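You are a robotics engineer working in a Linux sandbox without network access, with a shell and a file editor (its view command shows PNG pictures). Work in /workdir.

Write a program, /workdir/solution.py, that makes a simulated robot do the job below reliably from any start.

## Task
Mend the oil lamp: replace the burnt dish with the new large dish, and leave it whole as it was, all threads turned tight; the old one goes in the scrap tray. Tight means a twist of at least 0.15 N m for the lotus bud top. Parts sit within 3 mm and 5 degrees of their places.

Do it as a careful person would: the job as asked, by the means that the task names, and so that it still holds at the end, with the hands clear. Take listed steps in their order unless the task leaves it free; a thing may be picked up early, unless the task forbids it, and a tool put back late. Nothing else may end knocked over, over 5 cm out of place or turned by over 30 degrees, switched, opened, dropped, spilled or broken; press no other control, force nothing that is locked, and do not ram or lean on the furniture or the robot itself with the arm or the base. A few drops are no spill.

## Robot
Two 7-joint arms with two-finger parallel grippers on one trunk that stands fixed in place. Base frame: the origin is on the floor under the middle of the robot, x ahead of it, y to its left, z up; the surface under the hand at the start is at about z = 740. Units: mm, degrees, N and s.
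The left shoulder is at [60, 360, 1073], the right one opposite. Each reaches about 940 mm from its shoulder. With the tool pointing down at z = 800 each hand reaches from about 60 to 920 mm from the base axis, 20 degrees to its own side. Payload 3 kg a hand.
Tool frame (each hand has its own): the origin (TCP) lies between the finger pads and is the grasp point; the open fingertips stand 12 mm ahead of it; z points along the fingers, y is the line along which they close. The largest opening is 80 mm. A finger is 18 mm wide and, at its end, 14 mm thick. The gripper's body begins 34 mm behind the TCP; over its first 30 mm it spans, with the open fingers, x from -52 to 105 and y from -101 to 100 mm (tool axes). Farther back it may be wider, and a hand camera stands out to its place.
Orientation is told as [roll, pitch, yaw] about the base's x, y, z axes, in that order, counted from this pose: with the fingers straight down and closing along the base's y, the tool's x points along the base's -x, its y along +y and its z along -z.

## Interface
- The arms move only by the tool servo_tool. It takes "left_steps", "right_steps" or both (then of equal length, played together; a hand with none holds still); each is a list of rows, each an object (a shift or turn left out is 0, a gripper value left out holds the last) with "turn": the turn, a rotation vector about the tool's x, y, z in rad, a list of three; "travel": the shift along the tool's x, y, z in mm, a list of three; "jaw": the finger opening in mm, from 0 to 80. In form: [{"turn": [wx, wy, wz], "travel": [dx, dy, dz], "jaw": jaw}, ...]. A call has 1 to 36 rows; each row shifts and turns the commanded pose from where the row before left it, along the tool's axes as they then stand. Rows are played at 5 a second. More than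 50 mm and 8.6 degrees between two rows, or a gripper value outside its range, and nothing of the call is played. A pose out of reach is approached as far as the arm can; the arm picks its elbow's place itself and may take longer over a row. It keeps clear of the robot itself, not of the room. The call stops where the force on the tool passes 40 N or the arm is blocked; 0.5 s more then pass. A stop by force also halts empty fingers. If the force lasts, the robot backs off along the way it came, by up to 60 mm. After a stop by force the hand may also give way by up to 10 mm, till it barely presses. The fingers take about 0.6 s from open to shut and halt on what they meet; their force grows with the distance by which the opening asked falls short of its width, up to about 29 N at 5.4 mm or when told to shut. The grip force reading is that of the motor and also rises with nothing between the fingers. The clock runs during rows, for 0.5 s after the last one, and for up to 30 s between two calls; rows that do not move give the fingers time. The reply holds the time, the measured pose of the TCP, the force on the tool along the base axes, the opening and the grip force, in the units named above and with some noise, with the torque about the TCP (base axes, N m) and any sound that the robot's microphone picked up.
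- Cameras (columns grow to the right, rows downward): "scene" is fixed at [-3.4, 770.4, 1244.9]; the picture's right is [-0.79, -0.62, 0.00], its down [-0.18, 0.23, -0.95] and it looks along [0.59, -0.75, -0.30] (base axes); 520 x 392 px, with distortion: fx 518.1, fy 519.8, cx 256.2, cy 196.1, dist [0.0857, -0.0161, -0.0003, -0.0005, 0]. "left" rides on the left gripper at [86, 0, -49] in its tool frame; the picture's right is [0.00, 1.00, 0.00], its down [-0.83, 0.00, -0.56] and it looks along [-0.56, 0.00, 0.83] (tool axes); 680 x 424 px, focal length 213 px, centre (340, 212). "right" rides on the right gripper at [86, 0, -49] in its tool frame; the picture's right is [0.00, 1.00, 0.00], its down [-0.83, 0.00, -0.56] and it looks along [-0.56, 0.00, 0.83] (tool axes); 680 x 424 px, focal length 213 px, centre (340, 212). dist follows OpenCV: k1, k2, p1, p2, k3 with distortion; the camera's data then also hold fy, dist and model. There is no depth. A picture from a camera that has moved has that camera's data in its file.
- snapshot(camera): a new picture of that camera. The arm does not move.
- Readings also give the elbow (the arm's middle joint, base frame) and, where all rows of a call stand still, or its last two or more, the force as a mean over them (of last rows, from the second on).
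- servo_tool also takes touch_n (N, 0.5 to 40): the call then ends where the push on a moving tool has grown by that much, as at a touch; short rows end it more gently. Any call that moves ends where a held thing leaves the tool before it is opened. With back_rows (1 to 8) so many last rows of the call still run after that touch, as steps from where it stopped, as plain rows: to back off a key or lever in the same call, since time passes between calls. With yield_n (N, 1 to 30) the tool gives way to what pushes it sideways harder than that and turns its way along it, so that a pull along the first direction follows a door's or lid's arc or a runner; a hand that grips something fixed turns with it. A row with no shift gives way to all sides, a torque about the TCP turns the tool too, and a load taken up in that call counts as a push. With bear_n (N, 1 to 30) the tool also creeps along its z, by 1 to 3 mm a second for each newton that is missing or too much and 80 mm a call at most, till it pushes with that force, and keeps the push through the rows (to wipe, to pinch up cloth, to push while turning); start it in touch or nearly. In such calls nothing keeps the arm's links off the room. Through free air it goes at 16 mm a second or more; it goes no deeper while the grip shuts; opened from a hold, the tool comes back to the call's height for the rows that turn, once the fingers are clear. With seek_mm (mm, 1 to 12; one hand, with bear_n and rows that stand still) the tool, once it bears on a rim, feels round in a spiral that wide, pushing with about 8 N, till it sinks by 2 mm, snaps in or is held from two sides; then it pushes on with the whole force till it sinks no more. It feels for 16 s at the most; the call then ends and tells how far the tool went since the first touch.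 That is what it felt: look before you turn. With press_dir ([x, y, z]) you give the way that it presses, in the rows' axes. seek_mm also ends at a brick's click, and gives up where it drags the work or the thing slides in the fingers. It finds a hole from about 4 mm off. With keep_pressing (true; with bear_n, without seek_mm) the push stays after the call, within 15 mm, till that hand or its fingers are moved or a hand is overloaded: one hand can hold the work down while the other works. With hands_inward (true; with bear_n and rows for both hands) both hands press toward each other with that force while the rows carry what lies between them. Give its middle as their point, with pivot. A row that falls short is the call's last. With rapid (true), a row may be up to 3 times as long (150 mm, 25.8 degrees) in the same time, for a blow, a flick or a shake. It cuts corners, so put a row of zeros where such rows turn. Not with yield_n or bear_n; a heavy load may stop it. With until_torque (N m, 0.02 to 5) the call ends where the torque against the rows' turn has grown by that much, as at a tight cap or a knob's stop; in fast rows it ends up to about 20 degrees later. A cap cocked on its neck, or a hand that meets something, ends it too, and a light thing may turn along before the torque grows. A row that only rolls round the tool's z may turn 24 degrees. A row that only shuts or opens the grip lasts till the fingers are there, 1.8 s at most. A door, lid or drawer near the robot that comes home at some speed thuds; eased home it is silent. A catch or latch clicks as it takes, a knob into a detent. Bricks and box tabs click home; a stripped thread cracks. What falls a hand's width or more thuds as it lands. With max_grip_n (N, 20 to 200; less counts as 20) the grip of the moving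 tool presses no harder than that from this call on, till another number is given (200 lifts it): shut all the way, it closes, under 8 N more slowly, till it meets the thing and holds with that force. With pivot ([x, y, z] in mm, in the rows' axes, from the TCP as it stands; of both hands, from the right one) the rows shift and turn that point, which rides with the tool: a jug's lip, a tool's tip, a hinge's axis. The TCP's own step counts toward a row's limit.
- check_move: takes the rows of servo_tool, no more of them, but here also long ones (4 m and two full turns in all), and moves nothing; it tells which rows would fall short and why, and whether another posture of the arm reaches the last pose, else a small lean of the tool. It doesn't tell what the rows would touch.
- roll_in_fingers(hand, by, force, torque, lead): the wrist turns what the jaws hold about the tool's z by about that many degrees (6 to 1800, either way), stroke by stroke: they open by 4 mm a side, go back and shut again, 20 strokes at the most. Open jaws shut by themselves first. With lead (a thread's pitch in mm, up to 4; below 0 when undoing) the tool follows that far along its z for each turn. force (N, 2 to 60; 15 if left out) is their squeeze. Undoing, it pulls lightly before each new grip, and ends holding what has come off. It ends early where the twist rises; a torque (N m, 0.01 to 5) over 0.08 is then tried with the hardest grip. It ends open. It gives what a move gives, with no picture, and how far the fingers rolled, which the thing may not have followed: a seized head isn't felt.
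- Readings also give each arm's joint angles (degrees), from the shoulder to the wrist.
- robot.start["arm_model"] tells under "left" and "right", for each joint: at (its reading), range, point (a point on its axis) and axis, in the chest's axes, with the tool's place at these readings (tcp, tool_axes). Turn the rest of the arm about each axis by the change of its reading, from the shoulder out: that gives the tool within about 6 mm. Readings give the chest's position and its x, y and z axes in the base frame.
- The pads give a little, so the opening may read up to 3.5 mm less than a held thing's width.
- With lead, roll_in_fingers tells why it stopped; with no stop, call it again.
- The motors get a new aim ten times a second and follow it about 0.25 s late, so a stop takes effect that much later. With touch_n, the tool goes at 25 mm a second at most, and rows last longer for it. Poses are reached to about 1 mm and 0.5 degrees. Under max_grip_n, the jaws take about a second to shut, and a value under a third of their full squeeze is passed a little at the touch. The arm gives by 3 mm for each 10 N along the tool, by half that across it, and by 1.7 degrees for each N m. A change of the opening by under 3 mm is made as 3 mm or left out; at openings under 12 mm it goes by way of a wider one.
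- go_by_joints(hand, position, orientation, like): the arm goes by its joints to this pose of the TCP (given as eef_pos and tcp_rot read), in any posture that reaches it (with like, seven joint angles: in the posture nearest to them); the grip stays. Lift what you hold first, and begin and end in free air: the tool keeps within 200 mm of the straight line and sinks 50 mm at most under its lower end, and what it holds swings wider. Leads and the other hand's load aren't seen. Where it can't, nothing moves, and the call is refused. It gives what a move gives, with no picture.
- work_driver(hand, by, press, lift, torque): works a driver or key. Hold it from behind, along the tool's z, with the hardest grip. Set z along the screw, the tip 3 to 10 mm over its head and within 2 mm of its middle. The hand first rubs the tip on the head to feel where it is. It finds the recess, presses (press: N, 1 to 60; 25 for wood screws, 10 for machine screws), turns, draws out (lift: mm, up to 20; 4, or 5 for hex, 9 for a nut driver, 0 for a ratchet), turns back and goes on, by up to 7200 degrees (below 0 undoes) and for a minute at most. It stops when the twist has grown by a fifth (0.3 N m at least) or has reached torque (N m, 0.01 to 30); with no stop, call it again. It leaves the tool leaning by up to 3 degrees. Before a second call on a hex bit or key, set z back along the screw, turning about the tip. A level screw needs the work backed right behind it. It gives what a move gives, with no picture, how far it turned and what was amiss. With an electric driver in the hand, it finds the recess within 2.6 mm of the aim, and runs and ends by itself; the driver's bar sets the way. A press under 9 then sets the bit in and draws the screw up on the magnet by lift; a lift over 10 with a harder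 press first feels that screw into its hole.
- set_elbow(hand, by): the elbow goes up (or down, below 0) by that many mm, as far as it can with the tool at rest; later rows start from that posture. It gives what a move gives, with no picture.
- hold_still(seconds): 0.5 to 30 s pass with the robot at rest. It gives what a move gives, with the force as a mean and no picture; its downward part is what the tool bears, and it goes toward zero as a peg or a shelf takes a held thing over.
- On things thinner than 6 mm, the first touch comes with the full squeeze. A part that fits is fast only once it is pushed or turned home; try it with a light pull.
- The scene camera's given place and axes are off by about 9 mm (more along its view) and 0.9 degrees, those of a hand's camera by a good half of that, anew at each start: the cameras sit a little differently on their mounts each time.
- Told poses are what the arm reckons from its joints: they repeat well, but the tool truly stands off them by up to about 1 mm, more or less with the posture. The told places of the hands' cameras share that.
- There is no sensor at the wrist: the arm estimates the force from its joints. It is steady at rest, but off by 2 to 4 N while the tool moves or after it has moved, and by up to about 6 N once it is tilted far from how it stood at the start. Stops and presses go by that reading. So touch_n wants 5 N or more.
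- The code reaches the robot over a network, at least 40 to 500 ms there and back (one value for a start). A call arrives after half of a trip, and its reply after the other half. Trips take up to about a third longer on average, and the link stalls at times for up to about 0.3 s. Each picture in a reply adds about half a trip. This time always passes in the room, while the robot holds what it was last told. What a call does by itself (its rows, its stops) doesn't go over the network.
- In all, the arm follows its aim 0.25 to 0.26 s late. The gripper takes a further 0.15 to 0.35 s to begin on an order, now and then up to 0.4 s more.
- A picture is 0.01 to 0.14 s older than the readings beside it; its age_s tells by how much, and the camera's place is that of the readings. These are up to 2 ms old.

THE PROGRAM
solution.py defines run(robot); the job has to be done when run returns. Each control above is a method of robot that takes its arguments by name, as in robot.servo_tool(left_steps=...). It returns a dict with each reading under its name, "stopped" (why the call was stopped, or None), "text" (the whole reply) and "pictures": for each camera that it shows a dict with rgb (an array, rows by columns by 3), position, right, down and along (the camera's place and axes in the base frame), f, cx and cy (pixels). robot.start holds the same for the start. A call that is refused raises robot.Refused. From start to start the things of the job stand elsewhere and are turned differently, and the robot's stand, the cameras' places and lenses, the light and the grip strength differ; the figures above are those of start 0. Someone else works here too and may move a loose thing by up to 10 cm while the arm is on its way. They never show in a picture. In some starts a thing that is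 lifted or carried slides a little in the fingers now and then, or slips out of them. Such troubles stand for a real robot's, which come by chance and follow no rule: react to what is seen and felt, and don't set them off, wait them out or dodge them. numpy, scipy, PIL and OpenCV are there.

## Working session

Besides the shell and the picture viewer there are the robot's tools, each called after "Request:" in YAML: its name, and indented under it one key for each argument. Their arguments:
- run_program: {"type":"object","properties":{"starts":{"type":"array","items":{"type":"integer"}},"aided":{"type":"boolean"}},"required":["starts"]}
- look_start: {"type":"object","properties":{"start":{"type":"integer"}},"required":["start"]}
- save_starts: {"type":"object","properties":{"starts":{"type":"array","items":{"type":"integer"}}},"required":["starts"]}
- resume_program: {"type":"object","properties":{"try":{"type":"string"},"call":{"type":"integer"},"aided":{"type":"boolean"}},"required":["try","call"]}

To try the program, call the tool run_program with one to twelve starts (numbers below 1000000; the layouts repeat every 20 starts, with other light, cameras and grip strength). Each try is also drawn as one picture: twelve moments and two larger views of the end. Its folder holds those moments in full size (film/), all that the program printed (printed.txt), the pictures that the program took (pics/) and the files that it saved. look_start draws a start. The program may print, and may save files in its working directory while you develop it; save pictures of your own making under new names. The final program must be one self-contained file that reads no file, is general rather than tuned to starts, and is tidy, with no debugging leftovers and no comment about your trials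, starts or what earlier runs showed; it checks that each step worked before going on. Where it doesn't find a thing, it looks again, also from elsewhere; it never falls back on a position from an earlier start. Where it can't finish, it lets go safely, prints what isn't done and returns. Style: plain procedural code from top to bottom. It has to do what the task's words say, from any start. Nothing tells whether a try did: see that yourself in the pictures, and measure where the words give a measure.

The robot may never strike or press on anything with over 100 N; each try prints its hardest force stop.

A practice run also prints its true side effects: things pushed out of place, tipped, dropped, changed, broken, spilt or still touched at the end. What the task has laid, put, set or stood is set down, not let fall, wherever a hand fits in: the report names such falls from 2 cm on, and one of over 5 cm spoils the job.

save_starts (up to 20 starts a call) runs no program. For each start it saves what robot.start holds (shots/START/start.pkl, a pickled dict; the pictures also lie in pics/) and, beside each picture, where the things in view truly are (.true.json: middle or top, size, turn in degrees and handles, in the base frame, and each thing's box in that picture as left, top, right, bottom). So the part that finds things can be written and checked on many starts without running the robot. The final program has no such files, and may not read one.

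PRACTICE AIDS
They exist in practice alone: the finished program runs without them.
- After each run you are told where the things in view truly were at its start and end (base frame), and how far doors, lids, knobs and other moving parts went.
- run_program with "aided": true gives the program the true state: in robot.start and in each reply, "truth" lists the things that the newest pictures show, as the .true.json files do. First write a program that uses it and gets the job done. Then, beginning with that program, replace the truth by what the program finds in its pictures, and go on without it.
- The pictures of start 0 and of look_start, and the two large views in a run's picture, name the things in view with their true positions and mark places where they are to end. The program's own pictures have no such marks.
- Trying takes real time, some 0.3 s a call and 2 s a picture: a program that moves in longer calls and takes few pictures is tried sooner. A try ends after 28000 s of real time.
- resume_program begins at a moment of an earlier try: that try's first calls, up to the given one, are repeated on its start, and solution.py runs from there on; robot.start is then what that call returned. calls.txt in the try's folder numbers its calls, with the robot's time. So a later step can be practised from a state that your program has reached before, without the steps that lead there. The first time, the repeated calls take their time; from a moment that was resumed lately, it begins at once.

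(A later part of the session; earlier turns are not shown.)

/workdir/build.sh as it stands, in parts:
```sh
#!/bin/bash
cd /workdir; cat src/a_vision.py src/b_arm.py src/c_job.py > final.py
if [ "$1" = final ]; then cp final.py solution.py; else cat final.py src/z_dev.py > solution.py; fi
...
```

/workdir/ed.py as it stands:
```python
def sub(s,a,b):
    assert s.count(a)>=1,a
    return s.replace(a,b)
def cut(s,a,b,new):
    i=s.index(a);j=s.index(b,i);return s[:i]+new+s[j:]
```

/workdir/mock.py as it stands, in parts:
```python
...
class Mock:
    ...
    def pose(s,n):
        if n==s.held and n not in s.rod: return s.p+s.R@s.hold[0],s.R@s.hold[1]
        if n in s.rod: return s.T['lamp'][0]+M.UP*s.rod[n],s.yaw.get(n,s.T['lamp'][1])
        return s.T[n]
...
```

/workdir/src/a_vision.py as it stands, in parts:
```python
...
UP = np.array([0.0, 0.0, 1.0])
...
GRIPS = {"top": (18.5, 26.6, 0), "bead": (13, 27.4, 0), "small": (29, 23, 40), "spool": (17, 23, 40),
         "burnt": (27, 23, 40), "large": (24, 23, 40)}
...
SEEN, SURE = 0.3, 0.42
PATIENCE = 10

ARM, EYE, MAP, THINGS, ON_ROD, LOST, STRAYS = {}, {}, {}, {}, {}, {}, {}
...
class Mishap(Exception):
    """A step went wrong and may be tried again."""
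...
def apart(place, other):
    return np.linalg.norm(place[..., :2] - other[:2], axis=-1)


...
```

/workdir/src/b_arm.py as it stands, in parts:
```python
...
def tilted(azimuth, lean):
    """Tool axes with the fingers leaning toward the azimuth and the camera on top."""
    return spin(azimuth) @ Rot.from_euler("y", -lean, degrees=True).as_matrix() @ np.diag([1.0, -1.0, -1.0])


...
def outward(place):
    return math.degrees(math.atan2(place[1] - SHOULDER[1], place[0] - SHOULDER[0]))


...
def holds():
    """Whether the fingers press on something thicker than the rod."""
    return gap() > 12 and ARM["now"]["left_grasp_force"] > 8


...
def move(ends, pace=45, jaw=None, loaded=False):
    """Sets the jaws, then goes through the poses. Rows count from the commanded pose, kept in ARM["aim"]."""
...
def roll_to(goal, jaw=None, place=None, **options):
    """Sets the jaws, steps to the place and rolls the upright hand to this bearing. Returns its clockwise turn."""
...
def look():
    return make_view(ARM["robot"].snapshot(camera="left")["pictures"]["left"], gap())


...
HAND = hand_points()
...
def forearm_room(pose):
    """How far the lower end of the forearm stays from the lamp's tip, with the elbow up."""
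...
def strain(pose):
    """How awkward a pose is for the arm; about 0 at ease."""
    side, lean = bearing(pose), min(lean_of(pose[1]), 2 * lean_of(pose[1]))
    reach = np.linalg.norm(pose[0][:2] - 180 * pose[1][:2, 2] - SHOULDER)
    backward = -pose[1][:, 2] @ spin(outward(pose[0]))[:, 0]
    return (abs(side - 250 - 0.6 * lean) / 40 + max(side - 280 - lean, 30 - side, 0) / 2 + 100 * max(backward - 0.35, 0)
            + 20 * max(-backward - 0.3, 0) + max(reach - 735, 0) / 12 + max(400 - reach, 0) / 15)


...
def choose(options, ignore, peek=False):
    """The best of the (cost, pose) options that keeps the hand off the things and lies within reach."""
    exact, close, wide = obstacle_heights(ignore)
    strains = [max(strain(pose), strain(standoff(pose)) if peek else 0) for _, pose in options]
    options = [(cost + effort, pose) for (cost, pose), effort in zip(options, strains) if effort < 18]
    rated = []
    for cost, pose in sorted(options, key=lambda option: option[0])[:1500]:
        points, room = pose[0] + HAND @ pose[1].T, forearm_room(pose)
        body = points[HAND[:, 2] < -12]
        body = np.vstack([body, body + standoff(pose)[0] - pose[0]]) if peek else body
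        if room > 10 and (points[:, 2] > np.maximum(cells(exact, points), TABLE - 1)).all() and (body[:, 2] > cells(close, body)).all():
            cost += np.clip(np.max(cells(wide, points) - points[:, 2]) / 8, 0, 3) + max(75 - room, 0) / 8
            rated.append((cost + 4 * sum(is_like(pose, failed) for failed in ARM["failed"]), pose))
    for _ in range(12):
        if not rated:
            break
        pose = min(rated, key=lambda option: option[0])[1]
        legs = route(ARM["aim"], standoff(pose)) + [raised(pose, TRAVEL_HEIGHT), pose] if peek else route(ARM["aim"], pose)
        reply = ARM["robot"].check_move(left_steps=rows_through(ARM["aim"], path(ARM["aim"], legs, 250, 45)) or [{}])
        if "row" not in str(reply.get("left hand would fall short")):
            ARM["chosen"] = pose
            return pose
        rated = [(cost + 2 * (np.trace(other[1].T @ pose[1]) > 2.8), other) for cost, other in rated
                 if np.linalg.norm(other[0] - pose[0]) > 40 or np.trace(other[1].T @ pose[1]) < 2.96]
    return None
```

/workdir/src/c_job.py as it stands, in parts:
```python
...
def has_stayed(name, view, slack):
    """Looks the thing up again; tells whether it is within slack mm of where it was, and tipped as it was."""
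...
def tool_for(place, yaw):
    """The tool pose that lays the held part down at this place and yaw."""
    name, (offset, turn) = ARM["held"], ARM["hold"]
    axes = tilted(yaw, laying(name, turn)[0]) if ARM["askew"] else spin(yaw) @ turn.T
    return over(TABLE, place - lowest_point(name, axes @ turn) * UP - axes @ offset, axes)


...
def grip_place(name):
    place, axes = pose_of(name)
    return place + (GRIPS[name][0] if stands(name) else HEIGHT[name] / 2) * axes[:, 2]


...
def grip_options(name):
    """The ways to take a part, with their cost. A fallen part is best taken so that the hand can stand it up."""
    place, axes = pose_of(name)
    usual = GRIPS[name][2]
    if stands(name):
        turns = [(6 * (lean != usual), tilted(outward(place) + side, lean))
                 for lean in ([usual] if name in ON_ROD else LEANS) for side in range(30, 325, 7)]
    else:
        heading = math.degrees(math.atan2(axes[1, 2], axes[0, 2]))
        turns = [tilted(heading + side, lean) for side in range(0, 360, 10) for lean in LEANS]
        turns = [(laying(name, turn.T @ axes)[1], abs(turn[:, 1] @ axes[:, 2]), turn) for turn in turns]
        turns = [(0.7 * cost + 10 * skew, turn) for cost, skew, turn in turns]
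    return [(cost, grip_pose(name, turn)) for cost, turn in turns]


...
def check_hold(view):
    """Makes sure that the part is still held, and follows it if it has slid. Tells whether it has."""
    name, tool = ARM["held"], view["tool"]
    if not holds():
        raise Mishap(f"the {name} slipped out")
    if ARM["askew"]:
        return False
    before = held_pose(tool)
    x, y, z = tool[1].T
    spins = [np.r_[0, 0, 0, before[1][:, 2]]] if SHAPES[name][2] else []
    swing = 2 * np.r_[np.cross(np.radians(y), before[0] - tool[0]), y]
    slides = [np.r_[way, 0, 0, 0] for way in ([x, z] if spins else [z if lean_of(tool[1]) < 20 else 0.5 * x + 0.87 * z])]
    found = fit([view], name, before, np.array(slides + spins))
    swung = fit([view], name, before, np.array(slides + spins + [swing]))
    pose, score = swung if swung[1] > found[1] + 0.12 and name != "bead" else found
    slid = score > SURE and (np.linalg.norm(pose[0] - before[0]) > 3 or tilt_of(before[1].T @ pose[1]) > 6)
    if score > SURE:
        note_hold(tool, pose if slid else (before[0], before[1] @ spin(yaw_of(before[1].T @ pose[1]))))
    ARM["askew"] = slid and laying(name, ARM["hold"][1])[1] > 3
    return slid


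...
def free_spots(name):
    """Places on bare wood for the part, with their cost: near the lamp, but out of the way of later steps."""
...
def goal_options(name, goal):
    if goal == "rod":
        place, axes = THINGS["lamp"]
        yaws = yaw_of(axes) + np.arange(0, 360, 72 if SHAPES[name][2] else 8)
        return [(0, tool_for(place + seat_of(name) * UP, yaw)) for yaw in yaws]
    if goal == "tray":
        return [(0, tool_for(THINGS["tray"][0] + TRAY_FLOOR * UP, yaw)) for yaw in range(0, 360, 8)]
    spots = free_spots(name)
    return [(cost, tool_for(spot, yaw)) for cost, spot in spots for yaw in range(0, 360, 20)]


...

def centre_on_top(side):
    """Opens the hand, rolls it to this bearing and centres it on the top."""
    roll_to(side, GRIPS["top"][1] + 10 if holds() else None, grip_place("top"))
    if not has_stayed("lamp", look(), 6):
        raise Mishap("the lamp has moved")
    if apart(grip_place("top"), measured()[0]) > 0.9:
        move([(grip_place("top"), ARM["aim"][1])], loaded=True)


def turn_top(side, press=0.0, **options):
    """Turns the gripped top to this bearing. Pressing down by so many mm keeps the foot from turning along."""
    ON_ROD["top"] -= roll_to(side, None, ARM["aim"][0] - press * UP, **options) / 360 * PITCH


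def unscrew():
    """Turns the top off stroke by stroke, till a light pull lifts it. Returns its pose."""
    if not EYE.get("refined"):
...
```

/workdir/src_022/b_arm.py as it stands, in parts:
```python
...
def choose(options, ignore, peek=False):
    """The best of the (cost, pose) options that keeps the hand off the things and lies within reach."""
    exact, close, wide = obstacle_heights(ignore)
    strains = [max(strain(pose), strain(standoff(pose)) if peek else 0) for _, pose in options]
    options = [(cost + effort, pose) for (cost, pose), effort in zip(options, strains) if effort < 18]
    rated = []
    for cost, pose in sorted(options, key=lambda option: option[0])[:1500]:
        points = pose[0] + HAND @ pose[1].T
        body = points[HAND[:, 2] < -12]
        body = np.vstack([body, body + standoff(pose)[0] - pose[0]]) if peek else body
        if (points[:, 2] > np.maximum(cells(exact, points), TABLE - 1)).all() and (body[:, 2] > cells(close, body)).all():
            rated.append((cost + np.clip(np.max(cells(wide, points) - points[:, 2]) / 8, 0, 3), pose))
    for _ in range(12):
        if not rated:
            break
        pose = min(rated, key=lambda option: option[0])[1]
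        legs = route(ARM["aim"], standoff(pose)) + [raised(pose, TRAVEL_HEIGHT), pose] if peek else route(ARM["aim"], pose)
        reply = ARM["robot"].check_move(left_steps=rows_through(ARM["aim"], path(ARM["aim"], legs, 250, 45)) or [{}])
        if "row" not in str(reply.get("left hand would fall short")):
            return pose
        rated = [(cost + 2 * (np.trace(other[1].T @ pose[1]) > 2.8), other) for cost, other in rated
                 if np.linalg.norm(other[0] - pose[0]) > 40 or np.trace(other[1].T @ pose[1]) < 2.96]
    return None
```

```bash
cd /workdir; python - <<'E'
from ed import *
s=open('src/b_arm.py').read()
s=sub(s,'''    return (abs(side - 250 - 0.6 * lean) / 40 + max(side - 280 - lean, 30 - side, 0) / 2 + 100 * max(backward - 0.35, 0)
            + 20 * max(-backward - 0.3, 0) + max(reach - 735, 0) / 12 + max(400 - reach, 0) / 15)
''','''    room = forearm_room(pose)
    return (abs(side - 250 - 0.6 * lean) / 40 + max(side - 280 - lean, 30 - side, 0) / 2 + 100 * max(backward - 0.35, 0)
            + 20 * max(-backward - 0.3, 0) + max(reach - 735, 0) / 12 + max(400 - reach, 0) / 15
            + max(75 - room, 0) / 8 + 99 * (room < 15))
''')
s=sub(s,'points, room = pose[0] + HAND @ pose[1].T, forearm_room(pose)','points = pose[0] + HAND @ pose[1].T')
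s=sub(s,'if room > 10 and (points','if (points')
s=sub(s,' / 8, 0, 3) + max(75 - room, 0) / 8',' / 8, 0, 3)')
open('src/b_arm.py','w').write(s)
s=open('src/a_vision.py').read()
s=sub(s,'PATIENCE = 10','PATIENCE = 14')
open('src/a_vision.py','w').write(s)
s=open('src/c_job.py').read()
s=sub(s,'turns = [(6 * (lean != usual)','turns = [(15 * (lean != usual)')
s=sub(s,'''    spots = free_spots(name)
    return [(cost, tool_for(spot, yaw)) for cost, spot in spots for yaw in range(0, 360, 20)]
''','''    height, _, lean = GRIPS[name]
    spots = [(cost + strain((spot + height * UP, tilted(outward(spot) + 270, lean))) / 2, spot) for cost, spot in free_spots(name)]
    return [(cost, tool_for(spot, yaw)) for cost, spot in spots for yaw in range(0, 360, 20)]
''')
s=sub(s,'(np.linalg.norm(pose[0] - before[0]) > 3 or','(np.linalg.norm(pose[0] - before[0]) > (4.5 if spins else 3) or')
s=cut(s,'def centre_on_top','def turn_top','''def centre_on_top(side):
    """Opens the hand, rolls it to this bearing and centres it on the top.

    The hand keeps its aim unless the lamp has clearly moved: following the camera's error would walk the lamp away.
    """
    roll_to(side, GRIPS["top"][1] + 10 if holds() else None, grip_place("top"))
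    known = THINGS["lamp"][0]
    if not has_stayed("lamp", look(), 6):
        raise Mishap("the lamp has moved")
    if apart(THINGS["lamp"][0], known) < 2:
        THINGS["lamp"] = known, THINGS["lamp"][1]
    else:
        move([(grip_place("top"), ARM["aim"][1])], loaded=True)


''')
open('src/c_job.py','w').write(s)
E
./build.sh; timeout 560 ./m2.sh "4 7 9" "10 2 12"
```

```text
1245 final.py
4 True [0.0, -0.0] 463 184 ((1.6), 'tray', [371.0, -100.0, 768.0]) (9, 7, [520.0, 100.0, 1130.0]) arm 67 cpu 28
7 True [0.0, -0.0] 461 184 ((2.1), 'tray', [372.0, -102.0, 768.0]) (8, 7, [520.0, 100.0, 1130.0]) arm 93 cpu 27
9 True [-0.0, -0.0] 463 185 ((1.2), 'tray', [397.0, -163.0, 768.0]) (9, 7, [520.0, 100.0, 1130.0]) arm 76 cpu 28
10 True [0.0, -0.0] 451 183 ((0.1), 'tray', [476.0, -23.0, 768.0]) (9, 7, [520.0, 100.0, 1130.0]) arm 72 cpu 25
2 True [-0.0, 0.0] 465 186 ((1.0), 'tray', [371.0, -150.0, 768.0]) (8, 7, [520.0, 100.0, 1130.0]) arm 90 cpu 31
12 True [-0.1, -0.1] 466 185 ((1.3), 'tray', [371.0, -200.0, 768.0]) (8, 7, [520.0, 100.0, 1130.0]) arm 97 cpu 26
```

Request:
run_program:
  starts: [130,104,132,133,134,135]
  aided: true

```text
start 130: the program ran to its end; ended at 559 s after 288 calls; force stops 0; side effects: none; picture: runs/025_start130/film.png
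truly, at the start (base frame, mm): oil lamp foot middle [653.0, 255.0, 830.0], turned 96.0 degrees; lamp stem middle [653.0, 255.0, 793.0], turned 96.0 degrees; large dish middle [689.0, 18.0, 754.0], turned 95.0 degrees; lamp spool middle [653.0, 255.0, 850.0], turned 96.0 degrees; small dish middle [657.0, 255.0, 877.0], turned 96.0 degrees; red enamel bead middle [653.0, 255.0, 900.0], turned 96.0 degrees; lotus bud top middle [653.0, 255.0, 929.0], turned 96.0 degrees; burnt dish middle [659.0, 255.0, 823.0], turned 96.0 degrees; scrap top [476.0, -23.0, 744.0], turned -55.0 degrees; scrap tray middle [476.0, -23.0, 755.0], turned -55.0 degrees; red gift box right inner wall middle [503.0, 509.0, 741.0], turned to 0.0 degrees (shut 90.0, open 0.0)
truly, at the end (base frame, mm): oil lamp foot middle [654.0, 254.0, 830.0], turned 95.0 degrees; lamp stem middle [654.0, 254.0, 793.0], turned 95.0 degrees; large dish middle [660.0, 255.0, 823.0], turned 95.0 degrees; lamp spool middle [654.0, 255.0, 850.0], turned 103.0 degrees; small dish middle [658.0, 255.0, 877.0], turned 95.0 degrees; red enamel bead middle [654.0, 254.0, 900.0], turned 94.0 degrees; lotus bud top middle [654.0, 254.0, 929.0], turned -135.0 degrees; burnt dish middle [486.0, -23.0, 758.0], turned 74.0 degrees; scrap top [476.0, -23.0, 744.0], turned -55.0 degrees; scrap tray middle [476.0, -23.0, 755.0], turned -55.0 degrees; oil lamp leaflet middle [899.0, 172.0, 873.0], turned -84.0 degrees
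truly, parts that move: red gift box right inner wall turns from 90 (shut) to 0 (open) degrees: 0 at the start, 0 to 0 on the way, 0 at the end; red gift box right wall top turns from 90 (shut) to 0 (open) degrees: 0 at the start, 0 to 0 on the way, 0 at the end; red gift box right back ear turns from 90 (shut) to 0 (open) degrees: 0 at the start, 0 to 0 on the way, 0 at the end; red gift box right lid wing turns from 90 (shut) to 0 (open) degrees: 0 at the start, 0 to 0 on the way, 0 at the end; red gift box right outer wall turns from 90 (shut) to 0 (open) degrees: -0 at the start, -0 to -0 on the way, -0 at the end; red gift box right front ear turns from 90 (shut) to 0 (open) degrees: -0 at the start, -0 to -0 on the way, -0 at the end; red gift box back wall turns from 90 (shut) to 0 (open) degrees: -0 at the start, -0 to -0 on the way, -0 at the end; red gift box tuck flap turns from 90 (shut) to 0 (open) degrees: -0 at the start, -0 to -0 on the way, -0 at the end
The top is tight; after the last steps it still bore up to 0.17 N m

start 104: the program ran to its end; ended at 581 s after 336 calls; force stops 0; side effects: none; picture: runs/025_start104/film.png
truly, at the start (base frame, mm): oil lamp foot middle [445.0, 161.0, 830.0], turned 123.0 degrees; large dish middle [596.0, -37.0, 754.0], turned 111.0 degrees; lamp spool middle [445.0, 161.0, 850.0], turned 123.0 degrees; small dish middle [449.0, 164.0, 877.0], turned 123.0 degrees; red enamel bead middle [445.0, 161.0, 900.0], turned 123.0 degrees; lotus bud top middle [445.0, 161.0, 929.0], turned 123.0 degrees; burnt dish middle [450.0, 165.0, 823.0], turned 123.0 degrees; scrap top [371.0, -100.0, 744.0], turned -90.0 degrees; scrap tray middle [371.0, -100.0, 755.0], turned -90.0 degrees
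truly, at the end (base frame, mm): oil lamp foot middle [446.0, 161.0, 830.0], turned 123.0 degrees; lamp stem middle [446.0, 161.0, 793.0], turned 123.0 degrees; large dish middle [451.0, 164.0, 823.0], turned 123.0 degrees; lamp spool middle [446.0, 162.0, 850.0], turned 131.0 degrees; small dish middle [449.0, 164.0, 877.0], turned 123.0 degrees; red enamel bead middle [446.0, 162.0, 900.0], turned 84.0 degrees; lotus bud top middle [446.0, 161.0, 929.0], turned -71.0 degrees; burnt dish middle [381.0, -100.0, 758.0], turned 106.0 degrees; scrap top [371.0, -100.0, 744.0], turned -90.0 degrees; scrap tray middle [371.0, -100.0, 755.0], turned -90.0 degrees; oil lamp leaflet middle [800.0, 92.0, 873.0], turned -95.0 degrees
truly, parts that move: red gift box right inner wall turns from 90 (shut) to 0 (open) degrees: 0 at the start, 0 to 0 on the way, 0 at the end; red gift box right wall top turns from 90 (shut) to 0 (open) degrees: 0 at the start, 0 to 0 on the way, 0 at the end; red gift box right back ear turns from 90 (shut) to 0 (open) degrees: 0 at the start, 0 to 0 on the way, 0 at the end; red gift box right lid wing turns from 90 (shut) to 0 (open) degrees: 0 at the start, 0 to 0 on the way, 0 at the end; red gift box right outer wall turns from 90 (shut) to 0 (open) degrees: -0 at the start, -0 to -0 on the way, -0 at the end; red gift box right front ear turns from 90 (shut) to 0 (open) degrees: -0 at the start, -0 to -0 on the way, -0 at the end; red gift box back wall turns from 90 (shut) to 0 (open) degrees: -0 at the start, -0 to -0 on the way, -0 at the end; red gift box lid turns from 90 (shut) to 0 (open) degrees: -0 at the start, -0 to -0 on the way, -0 at the end
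Mishap: stopped in row 5 (left hand): the held thing left the tool; the commanded pose is now the measured one
Mishap: the bead does not go down the rod
The top is tight; after the last steps it still bore up to 0.18 N m

start 132: the program ran to its end; ended at 520 s after 289 calls; force stops 0; side effects: none; picture: runs/025_start132/film.png
truly, at the start (base frame, mm): oil lamp foot middle [592.0, -35.0, 830.0], turned 83.0 degrees; lamp stem middle [592.0, -35.0, 793.0], turned 83.0 degrees; large dish middle [594.0, -152.0, 754.0], turned 92.0 degrees; lamp spool middle [592.0, -35.0, 850.0], turned 83.0 degrees; small dish middle [596.0, -35.0, 877.0], turned 83.0 degrees; red enamel bead middle [592.0, -35.0, 900.0], turned 83.0 degrees; lotus bud top middle [592.0, -35.0, 929.0], turned 83.0 degrees; burnt dish middle [598.0, -35.0, 823.0], turned 83.0 degrees; scrap top [371.0, -200.0, 744.0], turned -90.0 degrees; red gift box right inner wall middle [404.0, 358.0, 741.0], turned to 0.0 degrees (shut 90.0, open 0.0); oil lamp leaflet middle [796.0, -13.0, 873.0], turned -97.0 degrees; red gift box right wall top middle [404.0, 390.0, 741.0], turned to 0.0 degrees (shut 90.0, open 0.0)
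truly, at the end (base frame, mm): oil lamp foot middle [592.0, -35.0, 830.0], turned 81.0 degrees; lamp stem middle [592.0, -35.0, 793.0], turned 81.0 degrees; large dish middle [587.0, -38.0, 823.0], turned -63.0 degrees; lamp spool middle [593.0, -35.0, 850.0], turned 97.0 degrees; small dish middle [597.0, -36.0, 877.0], turned 81.0 degrees; red enamel bead middle [593.0, -35.0, 900.0], turned 81.0 degrees; lotus bud top middle [592.0, -35.0, 929.0], turned -162.0 degrees; burnt dish middle [380.0, -204.0, 758.0], turned 66.0 degrees; scrap top [371.0, -200.0, 744.0], turned -90.0 degrees; scrap tray middle [371.0, -200.0, 755.0], turned -90.0 degrees; oil lamp leaflet middle [796.0, -13.0, 873.0], turned -97.0 degrees
truly, parts that move: red gift box right inner wall turns from 90 (shut) to 0 (open) degrees: 0 at the start, 0 to 0 on the way, 0 at the end; red gift box right wall top turns from 90 (shut) to 0 (open) degrees: 0 at the start, 0 to 0 on the way, 0 at the end; red gift box right back ear turns from 90 (shut) to 0 (open) degrees: 0 at the start, 0 to 0 on the way, 0 at the end; red gift box right lid wing turns from 90 (shut) to 0 (open) degrees: 0 at the start, 0 to 0 on the way, 0 at the end; red gift box right outer wall turns from 90 (shut) to 0 (open) degrees: -0 at the start, -0 to -0 on the way, -0 at the end; red gift box back wall turns from 90 (shut) to 0 (open) degrees: -0 at the start, -0 to -0 on the way, -0 at the end; red gift box right front ear turns from 90 (shut) to 0 (open) degrees: -0 at the start, -0 to -0 on the way, -0 at the end
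The top is tight; after the last steps it still bore up to 0.24 N m

start 133: the program ran to its end; ended at 467 s after 293 calls; force stops 1, the hardest at 40 N; side effects: none; picture: runs/025_start133/film.png
truly, at the start (base frame, mm): oil lamp foot middle [384.0, 219.0, 830.0], turned 116.0 degrees; large dish middle [553.0, 15.0, 754.0], turned 102.0 degrees; lamp spool middle [384.0, 219.0, 850.0], turned 116.0 degrees; small dish middle [388.0, 221.0, 877.0], turned 116.0 degrees; red enamel bead middle [384.0, 219.0, 900.0], turned 116.0 degrees; lotus bud top middle [384.0, 219.0, 929.0], turned 116.0 degrees; burnt dish middle [389.0, 221.0, 823.0], turned 116.0 degrees; scrap top [371.0, 0.0, 744.0], turned -90.0 degrees; scrap tray middle [371.0, 0.0, 755.0], turned -90.0 degrees; red gift box right inner wall middle [404.0, 558.0, 741.0], turned to 0.0 degrees (shut 90.0, open 0.0); oil lamp leaflet middle [793.0, 126.0, 873.0], turned -95.0 degrees; red gift box right wall top middle [404.0, 590.0, 741.0], turned to 0.0 degrees (shut 90.0, open 0.0); red gift box right outer wall middle [404.0, 622.0, 741.0], turned to -0.0 degrees (shut 90.0, open 0.0)
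truly, at the end (base frame, mm): oil lamp foot middle [384.0, 218.0, 830.0], turned 114.0 degrees; lamp stem middle [385.0, 217.0, 793.0], turned 114.0 degrees; large dish middle [390.0, 220.0, 823.0], turned 114.0 degrees; lamp spool middle [385.0, 218.0, 850.0], turned 114.0 degrees; small dish middle [388.0, 219.0, 877.0], turned 114.0 degrees; red enamel bead middle [384.0, 217.0, 900.0], turned 114.0 degrees; lotus bud top middle [384.0, 218.0, 929.0], turned -111.0 degrees; burnt dish middle [376.0, 2.0, 758.0], turned 122.0 degrees; scrap top [371.0, 0.0, 744.0], turned -90.0 degrees; scrap tray middle [371.0, 0.0, 755.0], turned -90.0 degrees; oil lamp leaflet middle [793.0, 126.0, 873.0], turned -95.0 degrees
truly, parts that move: red gift box right inner wall turns from 90 (shut) to 0 (open) degrees: 0 at the start, 0 to 0 on the way, 0 at the end; red gift box right wall top turns from 90 (shut) to 0 (open) degrees: 0 at the start, 0 to 0 on the way, 0 at the end; red gift box right outer wall turns from 90 (shut) to 0 (open) degrees: -0 at the start, -0 to -0 on the way, -0 at the end; red gift box right lid wing turns from 90 (shut) to 0 (open) degrees: 0 at the start, 0 to 0 on the way, 0 at the end; red gift box right back ear turns from 90 (shut) to 0 (open) degrees: 0 at the start, 0 to 0 on the way, 0 at the end; red gift box right front ear turns from 90 (shut) to 0 (open) degrees: -0 at the start, -0 to -0 on the way, -0 at the end; red gift box back wall turns from 90 (shut) to 0 (open) degrees: -0 at the start, -0 to -0 on the way, -0 at the end
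The top is tight; after the last steps it still bore up to 0.22 N m

start 134: the program ran to its end; ended at 1618 s after 814 calls; force stops 0; side effects: none; picture: runs/025_start134/film.png
truly, at the start (base frame, mm): oil lamp foot middle [536.0, 123.0, 830.0], turned 89.0 degrees; lamp stem middle [536.0, 123.0, 793.0], turned 89.0 degrees; large dish middle [630.0, -58.0, 754.0], turned 109.0 degrees; lamp spool middle [536.0, 123.0, 850.0], turned 89.0 degrees; small dish middle [540.0, 123.0, 877.0], turned 89.0 degrees; red enamel bead middle [536.0, 123.0, 900.0], turned 89.0 degrees; lotus bud top middle [536.0, 123.0, 929.0], turned 89.0 degrees; burnt dish middle [542.0, 123.0, 823.0], turned 89.0 degrees; scrap top [421.0, -50.0, 744.0], turned -90.0 degrees
truly, at the end (base frame, mm): oil lamp foot middle [537.0, 123.0, 830.0], turned 89.0 degrees; lamp stem middle [537.0, 123.0, 793.0], turned 89.0 degrees; large dish middle [533.0, 120.0, 823.0], turned -55.0 degrees; lamp spool middle [537.0, 123.0, 850.0], turned 96.0 degrees; small dish middle [541.0, 123.0, 877.0], turned 89.0 degrees; red enamel bead middle [537.0, 123.0, 900.0], turned 94.0 degrees; lotus bud top middle [537.0, 123.0, 934.0], turned 83.0 degrees; burnt dish middle [428.0, -54.0, 758.0], turned 50.0 degrees; scrap top [421.0, -50.0, 744.0], turned -90.0 degrees; scrap tray middle [421.0, -50.0, 755.0], turned -90.0 degrees; oil lamp leaflet middle [847.0, 93.0, 873.0], turned -89.0 degrees
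truly, parts that move: red gift box right inner wall turns from 90 (shut) to 0 (open) degrees: 0 at the start, 0 to 0 on the way, 0 at the end; red gift box right wall top turns from 90 (shut) to 0 (open) degrees: 0 at the start, 0 to 0 on the way, 0 at the end; red gift box right outer wall turns from 90 (shut) to 0 (open) degrees: -0 at the start, -0 to -0 on the way, -0 at the end; red gift box right back ear turns from 90 (shut) to 0 (open) degrees: 0 at the start, 0 to 0 on the way, 0 at the end; red gift box right front ear turns from 90 (shut) to 0 (open) degrees: -0 at the start, -0 to -0 on the way, -0 at the end; red gift box right lid wing turns from 90 (shut) to 0 (open) degrees: 0 at the start, 0 to 0 on the way, 0 at the end; red gift box tuck flap turns from 90 (shut) to 0 (open) degrees: -0 at the start, -0 to -0 on the way, -0 at the end; red gift box lid turns from 90 (shut) to 0 (open) degrees: -0 at the start, -0 to -0 on the way, -0 at the end
Mishap: stopped in row 4 (left hand): the held thing left the tool; the commanded pose is now the measured one
Mishap: stopped in row 5 (left hand): the held thing left the tool; the commanded pose is now the measured one
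p_rot"],
                 ~~~~~~~~~~~~~~~~~~~~~~~~~^^^^^^^^^^^^^^^^^^^^^^^^^^^^^^^^^^^^^^^^^^^^^^^^^^^^^^^^^^^^^^^^^^^^^^^^^^^^^^^^
                                           like=start["left_joint angles"])
                                           ^^^^^^^^^^^^^^^^^^^^^^^^^^^^^^^^
  File "solution.py", line 1282, in call
    r = getattr(self.r, name)(**kw)
           ~~~~~~~~~~~~^^
Refused: it found no way there; nothing moved

Stopped, as it found no way there; nothing moved. Not done: the top is not tight.

start 135: the program ran to its end; ended at 546 s after 294 calls; force stops 0; side effects: none; picture: runs/025_start135/film.png
truly, at the start (base frame, mm): oil lamp foot middle [381.0, 130.0, 830.0], turned 100.0 degrees; lamp stem middle [381.0, 130.0, 793.0], turned 100.0 degrees; large dish middle [500.0, -182.0, 754.0], turned 92.0 degrees; lamp spool middle [381.0, 130.0, 850.0], turned 100.0 degrees; small dish middle [385.0, 131.0, 877.0], turned 100.0 degrees; red enamel bead middle [381.0, 130.0, 900.0], turned 100.0 degrees; lotus bud top middle [381.0, 130.0, 929.0], turned 100.0 degrees; burnt dish middle [386.0, 131.0, 823.0], turned 100.0 degrees; scrap top [564.0, 13.0, 744.0], turned 167.0 degrees; oil lamp leaflet middle [805.0, 5.0, 873.0], turned -88.0 degrees; red gift box right inner wall middle [404.0, 408.0, 741.0], turned to 0.0 degrees (shut 90.0, open 0.0)
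truly, at the end (base frame, mm): oil lamp foot middle [381.0, 130.0, 830.0], turned 100.0 degrees; lamp stem middle [381.0, 130.0, 793.0], turned 100.0 degrees; large dish middle [387.0, 131.0, 823.0], turned 100.0 degrees; lamp spool middle [382.0, 131.0, 850.0], turned 100.0 degrees; small dish middle [385.0, 131.0, 877.0], turned 99.0 degrees; red enamel bead middle [382.0, 131.0, 900.0], turned 99.0 degrees; lotus bud top middle [381.0, 130.0, 929.0], turned -129.0 degrees; burnt dish middle [571.0, 16.0, 758.0], turned 106.0 degrees; scrap top [564.0, 13.0, 744.0], turned 167.0 degrees; oil lamp leaflet middle [805.0, 5.0, 873.0], turned -88.0 degrees; scrap tray middle [564.0, 13.0, 755.0], turned 167.0 degrees
truly, parts that move: red gift box right inner wall turns from 90 (shut) to 0 (open) degrees: 0 at the start, 0 to 0 on the way, 0 at the end; red gift box right back ear turns from 90 (shut) to 0 (open) degrees: 0 at the start, 0 to 0 on the way, 0 at the end; red gift box right wall top turns from 90 (shut) to 0 (open) degrees: 0 at the start, 0 to 0 on the way, 0 at the end; red gift box right lid wing turns from 90 (shut) to 0 (open) degrees: 0 at the start, 0 to 0 on the way, 0 at the end; red gift box right outer wall turns from 90 (shut) to 0 (open) degrees: -0 at the start, -0 to -0 on the way, -0 at the end; red gift box right front ear turns from 90 (shut) to 0 (open) degrees: -0 at the start, -0 to -0 on the way, -0 at the end; red gift box back wall turns from 90 (shut) to 0 (open) degrees: -0 at the start, -0 to -0 on the way, -0 at the end; red gift box tuck flap turns from 90 (shut) to 0 (open) degrees: -0 at the start, -0 to -0 on the way, -0 at the end
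The top is tight; after the last steps it still bore up to 0.15 N m
```

```bash
cd /workdir; grep "took\|PUT\|LAID\|RAISED\|found\|UNW\|SLID\|sits F" runs/025_start134/out.txt | cut -c1-90 | awk '{printf "%s | ", $0} NR%3==0 {print ""}' | tr -s ' ' | head -50; echo; grep -B6 -A6 "STOP" runs/025_start133/out.txt | cut -c1-200
```

```text
 143.1 took top call 62 | 156.2 LAID top table call 71 | 169.0 took bead call 79 | 
 181.9 LAID bead table call 88 | 194.5 took small call 96 | 208.2 LAID small table call 105 | 
 222.6 took spool call 113 | 235.4 LAID spool table call 122 | 249.4 took burnt call 130 | 
 263.5 LAID burnt tray call 139 | 275.3 took large call 146 | 302.4 PUT large call 157 | 
 319.8 took spool call 165 | 340.9 PUT spool call 175 | 366.3 took small call 190 | 
 383.1 PUT small call 199 | 394.4 took bead call 206 | 412.0 PUT bead call 215 | 
 422.2 took top call 222 | 424.1 put_on_rod RAISED stopped in row 4 (left hand): the held thing left the tool; the c | 434.0 found top False call 231 | 
 459.4 took top call 239 | 474.4 LAID top table call 246 | 474.4 PUT top call 246 | 
 483.0 found top False call 252 | 505.2 took top call 260 | 516.6 LAID top table call 267 | 
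 516.6 PUT top call 267 | 525.7 found top False call 273 | 547.0 took top call 281 | 
 558.4 LAID top table call 288 | 558.4 PUT top call 288 | 567.2 found top False call 294 | 
 589.2 took top call 302 | 600.3 LAID top table call 309 | 600.3 PUT top call 309 | 
 608.9 found top False call 315 | 630.9 took top call 323 | 642.4 LAID top table call 330 | 
 642.4 PUT top call 330 | 651.4 found top False call 336 | 672.5 took top call 344 | 
 684.0 LAID top table call 351 | 684.0 PUT top call 351 | 693.0 found top False call 357 | 
 714.8 took top call 365 | 726.1 LAID top table call 372 | 726.1 PUT top call 372 | 
 735.0 found top False call 378 | 756.0 took top call 386 | 767.2 LAID top table call 393 | 
 767.2 PUT top call 393 | 776.1 found top False call 399 | 797.8 took top call 407 | 
 809.1 LAID top table call 414 | 809.1 PUT top call 414 | 818.0 found top False call 420 | 
 839.4 took top call 428 | 850.7 LAID top table call 435 | 850.7 PUT top call 435 | 
 859.3 found top False call 441 | 879.8 took top call 449 | 891.0 LAID top table call 456 | 
 891.0 PUT top call 456 | 900.2 found top False call 462 | 921.4 took top call 470 | 
 932.9 LAID top table call 477 | 932.9 PUT top call 477 | 941.8 found top False call 483 | 
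 963.4 took top call 491 | 974.7 LAID top table call 498 | 974.7 PUT top call 498 | 
 983.3 found top False call 504 | 1004.9 took top call 512 | 1016.5 LAID top table call 519 | 
1016.5 PUT top call 519 | 1025.1 found top False call 525 | 1046.7 took top call 533 | 
1058.0 LAID top table call 540 | 1058.0 PUT top call 540 | 1067.0 found top False call 546 | 
1089.4 took top call 554 | 1101.2 LAID top table call 561 | 1101.2 PUT top call 561 | 
1110.3 found top False call 567 | 1131.2 took top call 575 | 1142.6 LAID top table call 582 | 
1142.6 PUT top call 582 | 1151.4 found top False call 588 | 1172.9 took top call 596 | 
1184.2 LAID top table call 603 | 1184.2 PUT top call 603 | 1193.0 found top False call 609 | 
1214.7 took top call 617 | 1226.1 LAID top table call 624 | 1226.1 PUT top call 624 | 
1235.2 found top False call 630 | 1256.4 took top call 638 | 1267.8 LAID top table call 645 | 
1267.8 PUT top call 645 | 1276.8 found top False call 651 | 1298.5 took top call 659 | 
1310.1 LAID top table call 666 | 1310.1 PUT top call 666 | 1319.1 found top False call 672 | 
1340.0 took top call 680 | 1351.1 LAID top table call 687 | 1351.1 PUT top call 687 | 
1360.3 found top False call 693 | 1381.6 took top call 701 | 1393.2 LAID top table call 708 | 
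1393.2 PUT top call 708 | 1401.8 found top False call 714 | 1422.9 took top call 722 | 
1434.3 LAID top table call 729 | 1434.3 PUT top call 729 | 1443.5 found top False call 735 | 
1464.6 took top call 743 | 1476.0 LAID top table call 750 | 1476.0 PUT top call 750 | 
1484.9 found top False call 756 | 1505.6 took top call 764 | 1508.1 set_down RAISED stopped in row 5 (left hand): the held thing left the tool; the com | 
1508.1 put_on_rod RAISED stopped in row 5 (left hand): the held thing left the tool; the c | 1517.5 found top False call 773 | 1544.8 took top call 781 | 
1562.2 LAID top table call 789 | 1562.2 PUT top call 789 | 1570.7 found top False call 795 | 
1594.8 took top call 803 | 1613.7 PUT top call 811 | Refused: it found no way there; nothing moved | 

 136.1   locate lamp True s0.57 err [-0.2, -1.4, -0.0] yaw -0.5 tilt 0.0/0
 139.7   feel False 904.0 [383.4, 218.0, 903.4] [0.7, -0.6, 2.2]
 139.7   locate lamp True s0.56 err [0.7, -0.8, -0.0] yaw 0.1 tilt 0.0/0
 143.8 took bead call 80
 143.8   choose [480.0, 439.8, 753.0] b247 l0 room 76
 147.1   hold  s0.60/0.64 fit err [0.1, 0.1, -1.2] yaw 0.1 tilt 0.0/0 | kept err [0.1, 0.1, 0.4] yaw 0.1 tilt 0.0/0 gap 27.5
 148.6   STOP stopped in row 4 (left hand): the force on the tool passed its limit at 40 N (the readings are from after the stop); the commanded pose is now the measured one
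 151.1   feel True 740.0 [479.9, 439.7, 752.3] [-1.5, -0.5, 2.0]
 154.6   locate bead True s0.86 err [0.2, -1.3, 0.0] yaw 0.0 tilt 0.0/0
 154.6 LAID bead table call 89
 154.6   choose [384.7, 218.2, 892.0] b254 l40 room 143
 158.0   locate lamp True s0.63 err [-0.2, -1.6, -0.0] yaw -0.7 tilt 0.0/0
 161.8   feel False 892.0 [383.6, 217.6, 892.4] [-1.2, -0.6, 4.2]
--
 307.4   locate bead True s0.65 err [0.5, -1.4, 0.0] yaw 0.0 tilt 0.0/0
 308.8 took bead call 201
 308.8   choose [384.7, 218.3, 903.7] b247 l-0 room 155
 311.9   hold  s0.53/0.72 fit err [-1.7, -1.9, -0.5] yaw 0.7 tilt 0.0/0 | kept err [-1.7, -1.9, -0.3] yaw 0.6 tilt 0.0/0 gap 27.5
 311.9   locate lamp True s0.70 err [0.1, -1.2, -0.0] yaw -0.2 tilt 0.0/0
 314.9   feel True 895.7 [383.9, 218.0, 932.1] [0.0, -1.1, 1.5]
 314.9   STOP stopped in row 3 (left hand): it sank and bears again, or is held from two sides; the commanded pose is now the measured one
 330.1   feel True 895.7 [383.0, 217.0, 903.7] [-0.6, 0.4, 3.7]
 332.2 PUT bead call 210
 332.2   choose [599.9, 218.7, 758.5] b247 l0 room 77
 335.6   locate top True s0.71 err [-0.2, -1.0, 0.0] yaw -18.0 tilt 0.0/0
 339.2   feel False 758.5 [600.0, 219.4, 759.2] [-0.9, -1.2, 3.7]
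 339.2   locate top True s0.77 err [0.2, -0.8, 0.0] yaw -18.0 tilt 0.0/0
```

```bash
cd /workdir; grep -B22 -A16 "bead does not" runs/025_start104/out.txt | cut -c1-170; grep twist runs/025_start13[035]/out.txt | cut -c1-100
```

```text
 320.8   locate small True s0.78 err [-0.2, -1.1, 0.0] yaw 0.3 tilt 0.0/0
 322.6 took small call 195
 322.6   choose [445.4, 161.2, 892.0] b294 l40 room 144
 325.3   hold  s0.77/0.79 fit err [-0.7, -1.2, 0.5] yaw 0.8 tilt 0.0/1 | kept err [-0.7, -2.0, -0.2] yaw 0.8 tilt 0.0/1 gap 22.8
 325.3   locate lamp True s0.62 err [1.2, -2.0, -0.0] yaw -0.6 tilt 0.0/0
 332.4   feel True 884.0 [446.0, 160.7, 892.0] [0.9, 1.9, 1.6]
 337.0   sits True s0.66 err [0.2, -3.2, 0.0] yaw 0.1 tilt 0.0/0 rel -0.5
 337.0 PUT small call 204
 337.0   choose [540.4, 378.3, 753.0] b247 l0 room 81
 341.3   locate bead True s0.88 err [-0.7, -1.8, 0.0] yaw 0.0 tilt 0.0/0
 344.9   feel False 753.0 [540.1, 378.5, 752.8] [1.3, 1.5, 0.9]
 344.9   locate bead True s0.69 err [-1.0, -2.1, 0.0] yaw 0.0 tilt 0.0/0
 346.9 took bead call 211
 346.9   choose [445.7, 160.9, 903.4] b250 l0 room 155
 350.1   hold  s0.53/0.71 fit err [-2.1, -2.2, -0.5] yaw 1.9 tilt 0.0/6 | kept err [-2.1, -2.2, 0.3] yaw 1.9 tilt 0.0/6 gap 27.0
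 350.1   locate lamp True s0.65 err [0.9, -0.3, -0.0] yaw -0.3 tilt 0.0/0
 353.1   feel True 895.4 [446.4, 161.0, 933.1] [1.1, 1.4, 0.5]
 353.1   STOP stopped in row 3 (left hand): it sank and bears again, or is held from two sides; the commanded pose is now the measured one
 359.5   feel True 895.4 [444.6, 159.5, 918.6] [1.8, 1.5, -2.4]
 360.6   feel True 895.4 [444.6, 159.6, 918.2] [1.0, 2.0, -0.6]
 361.7   feel True 895.4 [444.6, 159.6, 918.2] [0.7, 2.1, 1.1]
 362.8   feel True 895.4 [444.6, 159.6, 918.1] [1.5, 2.0, 1.2]
 362.8 put_on_rod RAISED the bead does not go down the rod
 362.8   choose [620.3, 40.1, 753.0] b230 l0 room 76
 366.4   hold  s0.71/0.65 fit err [-177.8, 118.2, 151.9] yaw 26.2 tilt 15.0/9 | kept err [-2.2, -0.3, 0.3] yaw 3.0 tilt 0.0/9 gap 27.0
 370.4   feel True 740.0 [620.3, 39.8, 753.7] [1.8, 1.0, 0.5]
 373.0 LAID bead table call 228
 373.0 PUT bead call 228
 381.6   fallen bead 3 4 s0.92 err [-0.2, -1.6, 0.0] yaw -9.0 tilt 0.0/0 [([621.0, 42.0, 749.0], 0)]
 381.6 found bead False call 234
 381.6   choose [620.8, 40.4, 753.0] b233 l0 room 76
 381.6   choose [620.8, 40.4, 753.0] b233 l0 room 76
 386.6   fallen bead 4 1 s0.92 err [-0.9, -0.9, 0.0] yaw -9.0 tilt 0.0/0 [([621.0, 42.0, 749.0], 0)]
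 391.7   feel False 753.0 [620.9, 41.0, 753.3] [1.1, 0.3, 1.3]
 391.7   fallen bead 5 1 s0.88 err [-1.4, -1.1, 0.0] yaw -9.0 tilt 0.0/0 [([621.0, 42.0, 749.0], 0)]
 398.3 took bead call 243
 398.3   choose [445.5, 160.7, 904.4] b216 l0 room 156
 401.2   hold  s0.50/0.69 fit err [-2.1, -0.7, -0.0] yaw -8.5 tilt 0.0/0 | kept err [-2.1, -0.7, 0.3] yaw -8.5 tilt 0.0/0 gap 27.2
 401.2   locate lamp True s0.61 err [-0.4, -0.0, -0.0] yaw -0.5 tilt 0.0/0
runs/025_start130/out.txt: 502.3   twist 0.09 past 45 grip 22.2 true [96.0, -4.0]
runs/025_start130/out.txt: 511.8   twist 0.26 past 52 grip 23.1 true [95.0, -123.0]
runs/025_start130/out.txt: 521.6   twist 0.17 past 59 grip 23.3 true [95.0, -128.0]
runs/025_start130/out.txt: 531.6   twist 0.17 past 66 grip 23.3 true [95.0, -132.0]
runs/025_start130/out.txt: 541.4   twist 0.04 past 73 grip 23.0 true [95.0, -135.0]
runs/025_start133/out.txt: 424.2   twist 0.17 past 45 grip 27.2 true [115.0, 20.0]
runs/025_start133/out.txt: 431.4   twist 0.2 past 52 grip 26.9 true [115.0, -102.0]
runs/025_start133/out.txt: 438.7   twist 0.16 past 59 grip 27.1 true [115.0, -107.0]
runs/025_start133/out.txt: 446.1   twist 0.2 past 66 grip 26.9 true [115.0, -107.0]
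runs/025_start133/out.txt: 453.7   twist 0.22 past 73 grip 26.6 true [115.0, -108.0]
runs/025_start135/out.txt: 494.3   twist 0.13 past 45 grip 31.6 true [100.0, 9.0]
runs/025_start135/out.txt: 504.4   twist 0.1 past 52 grip 30.8 true [100.0, -116.0]
runs/025_start135/out.txt: 513.1   twist 0.15 past 59 grip 30.9 true [100.0, -123.0]
runs/025_start135/out.txt: 522.1   twist 0.11 past 66 grip 30.4 true [100.0, -129.0]
runs/025_start135/out.txt: 531.0   twist 0.15 past 73 grip 30.0 true [100.0, -129.0]
```

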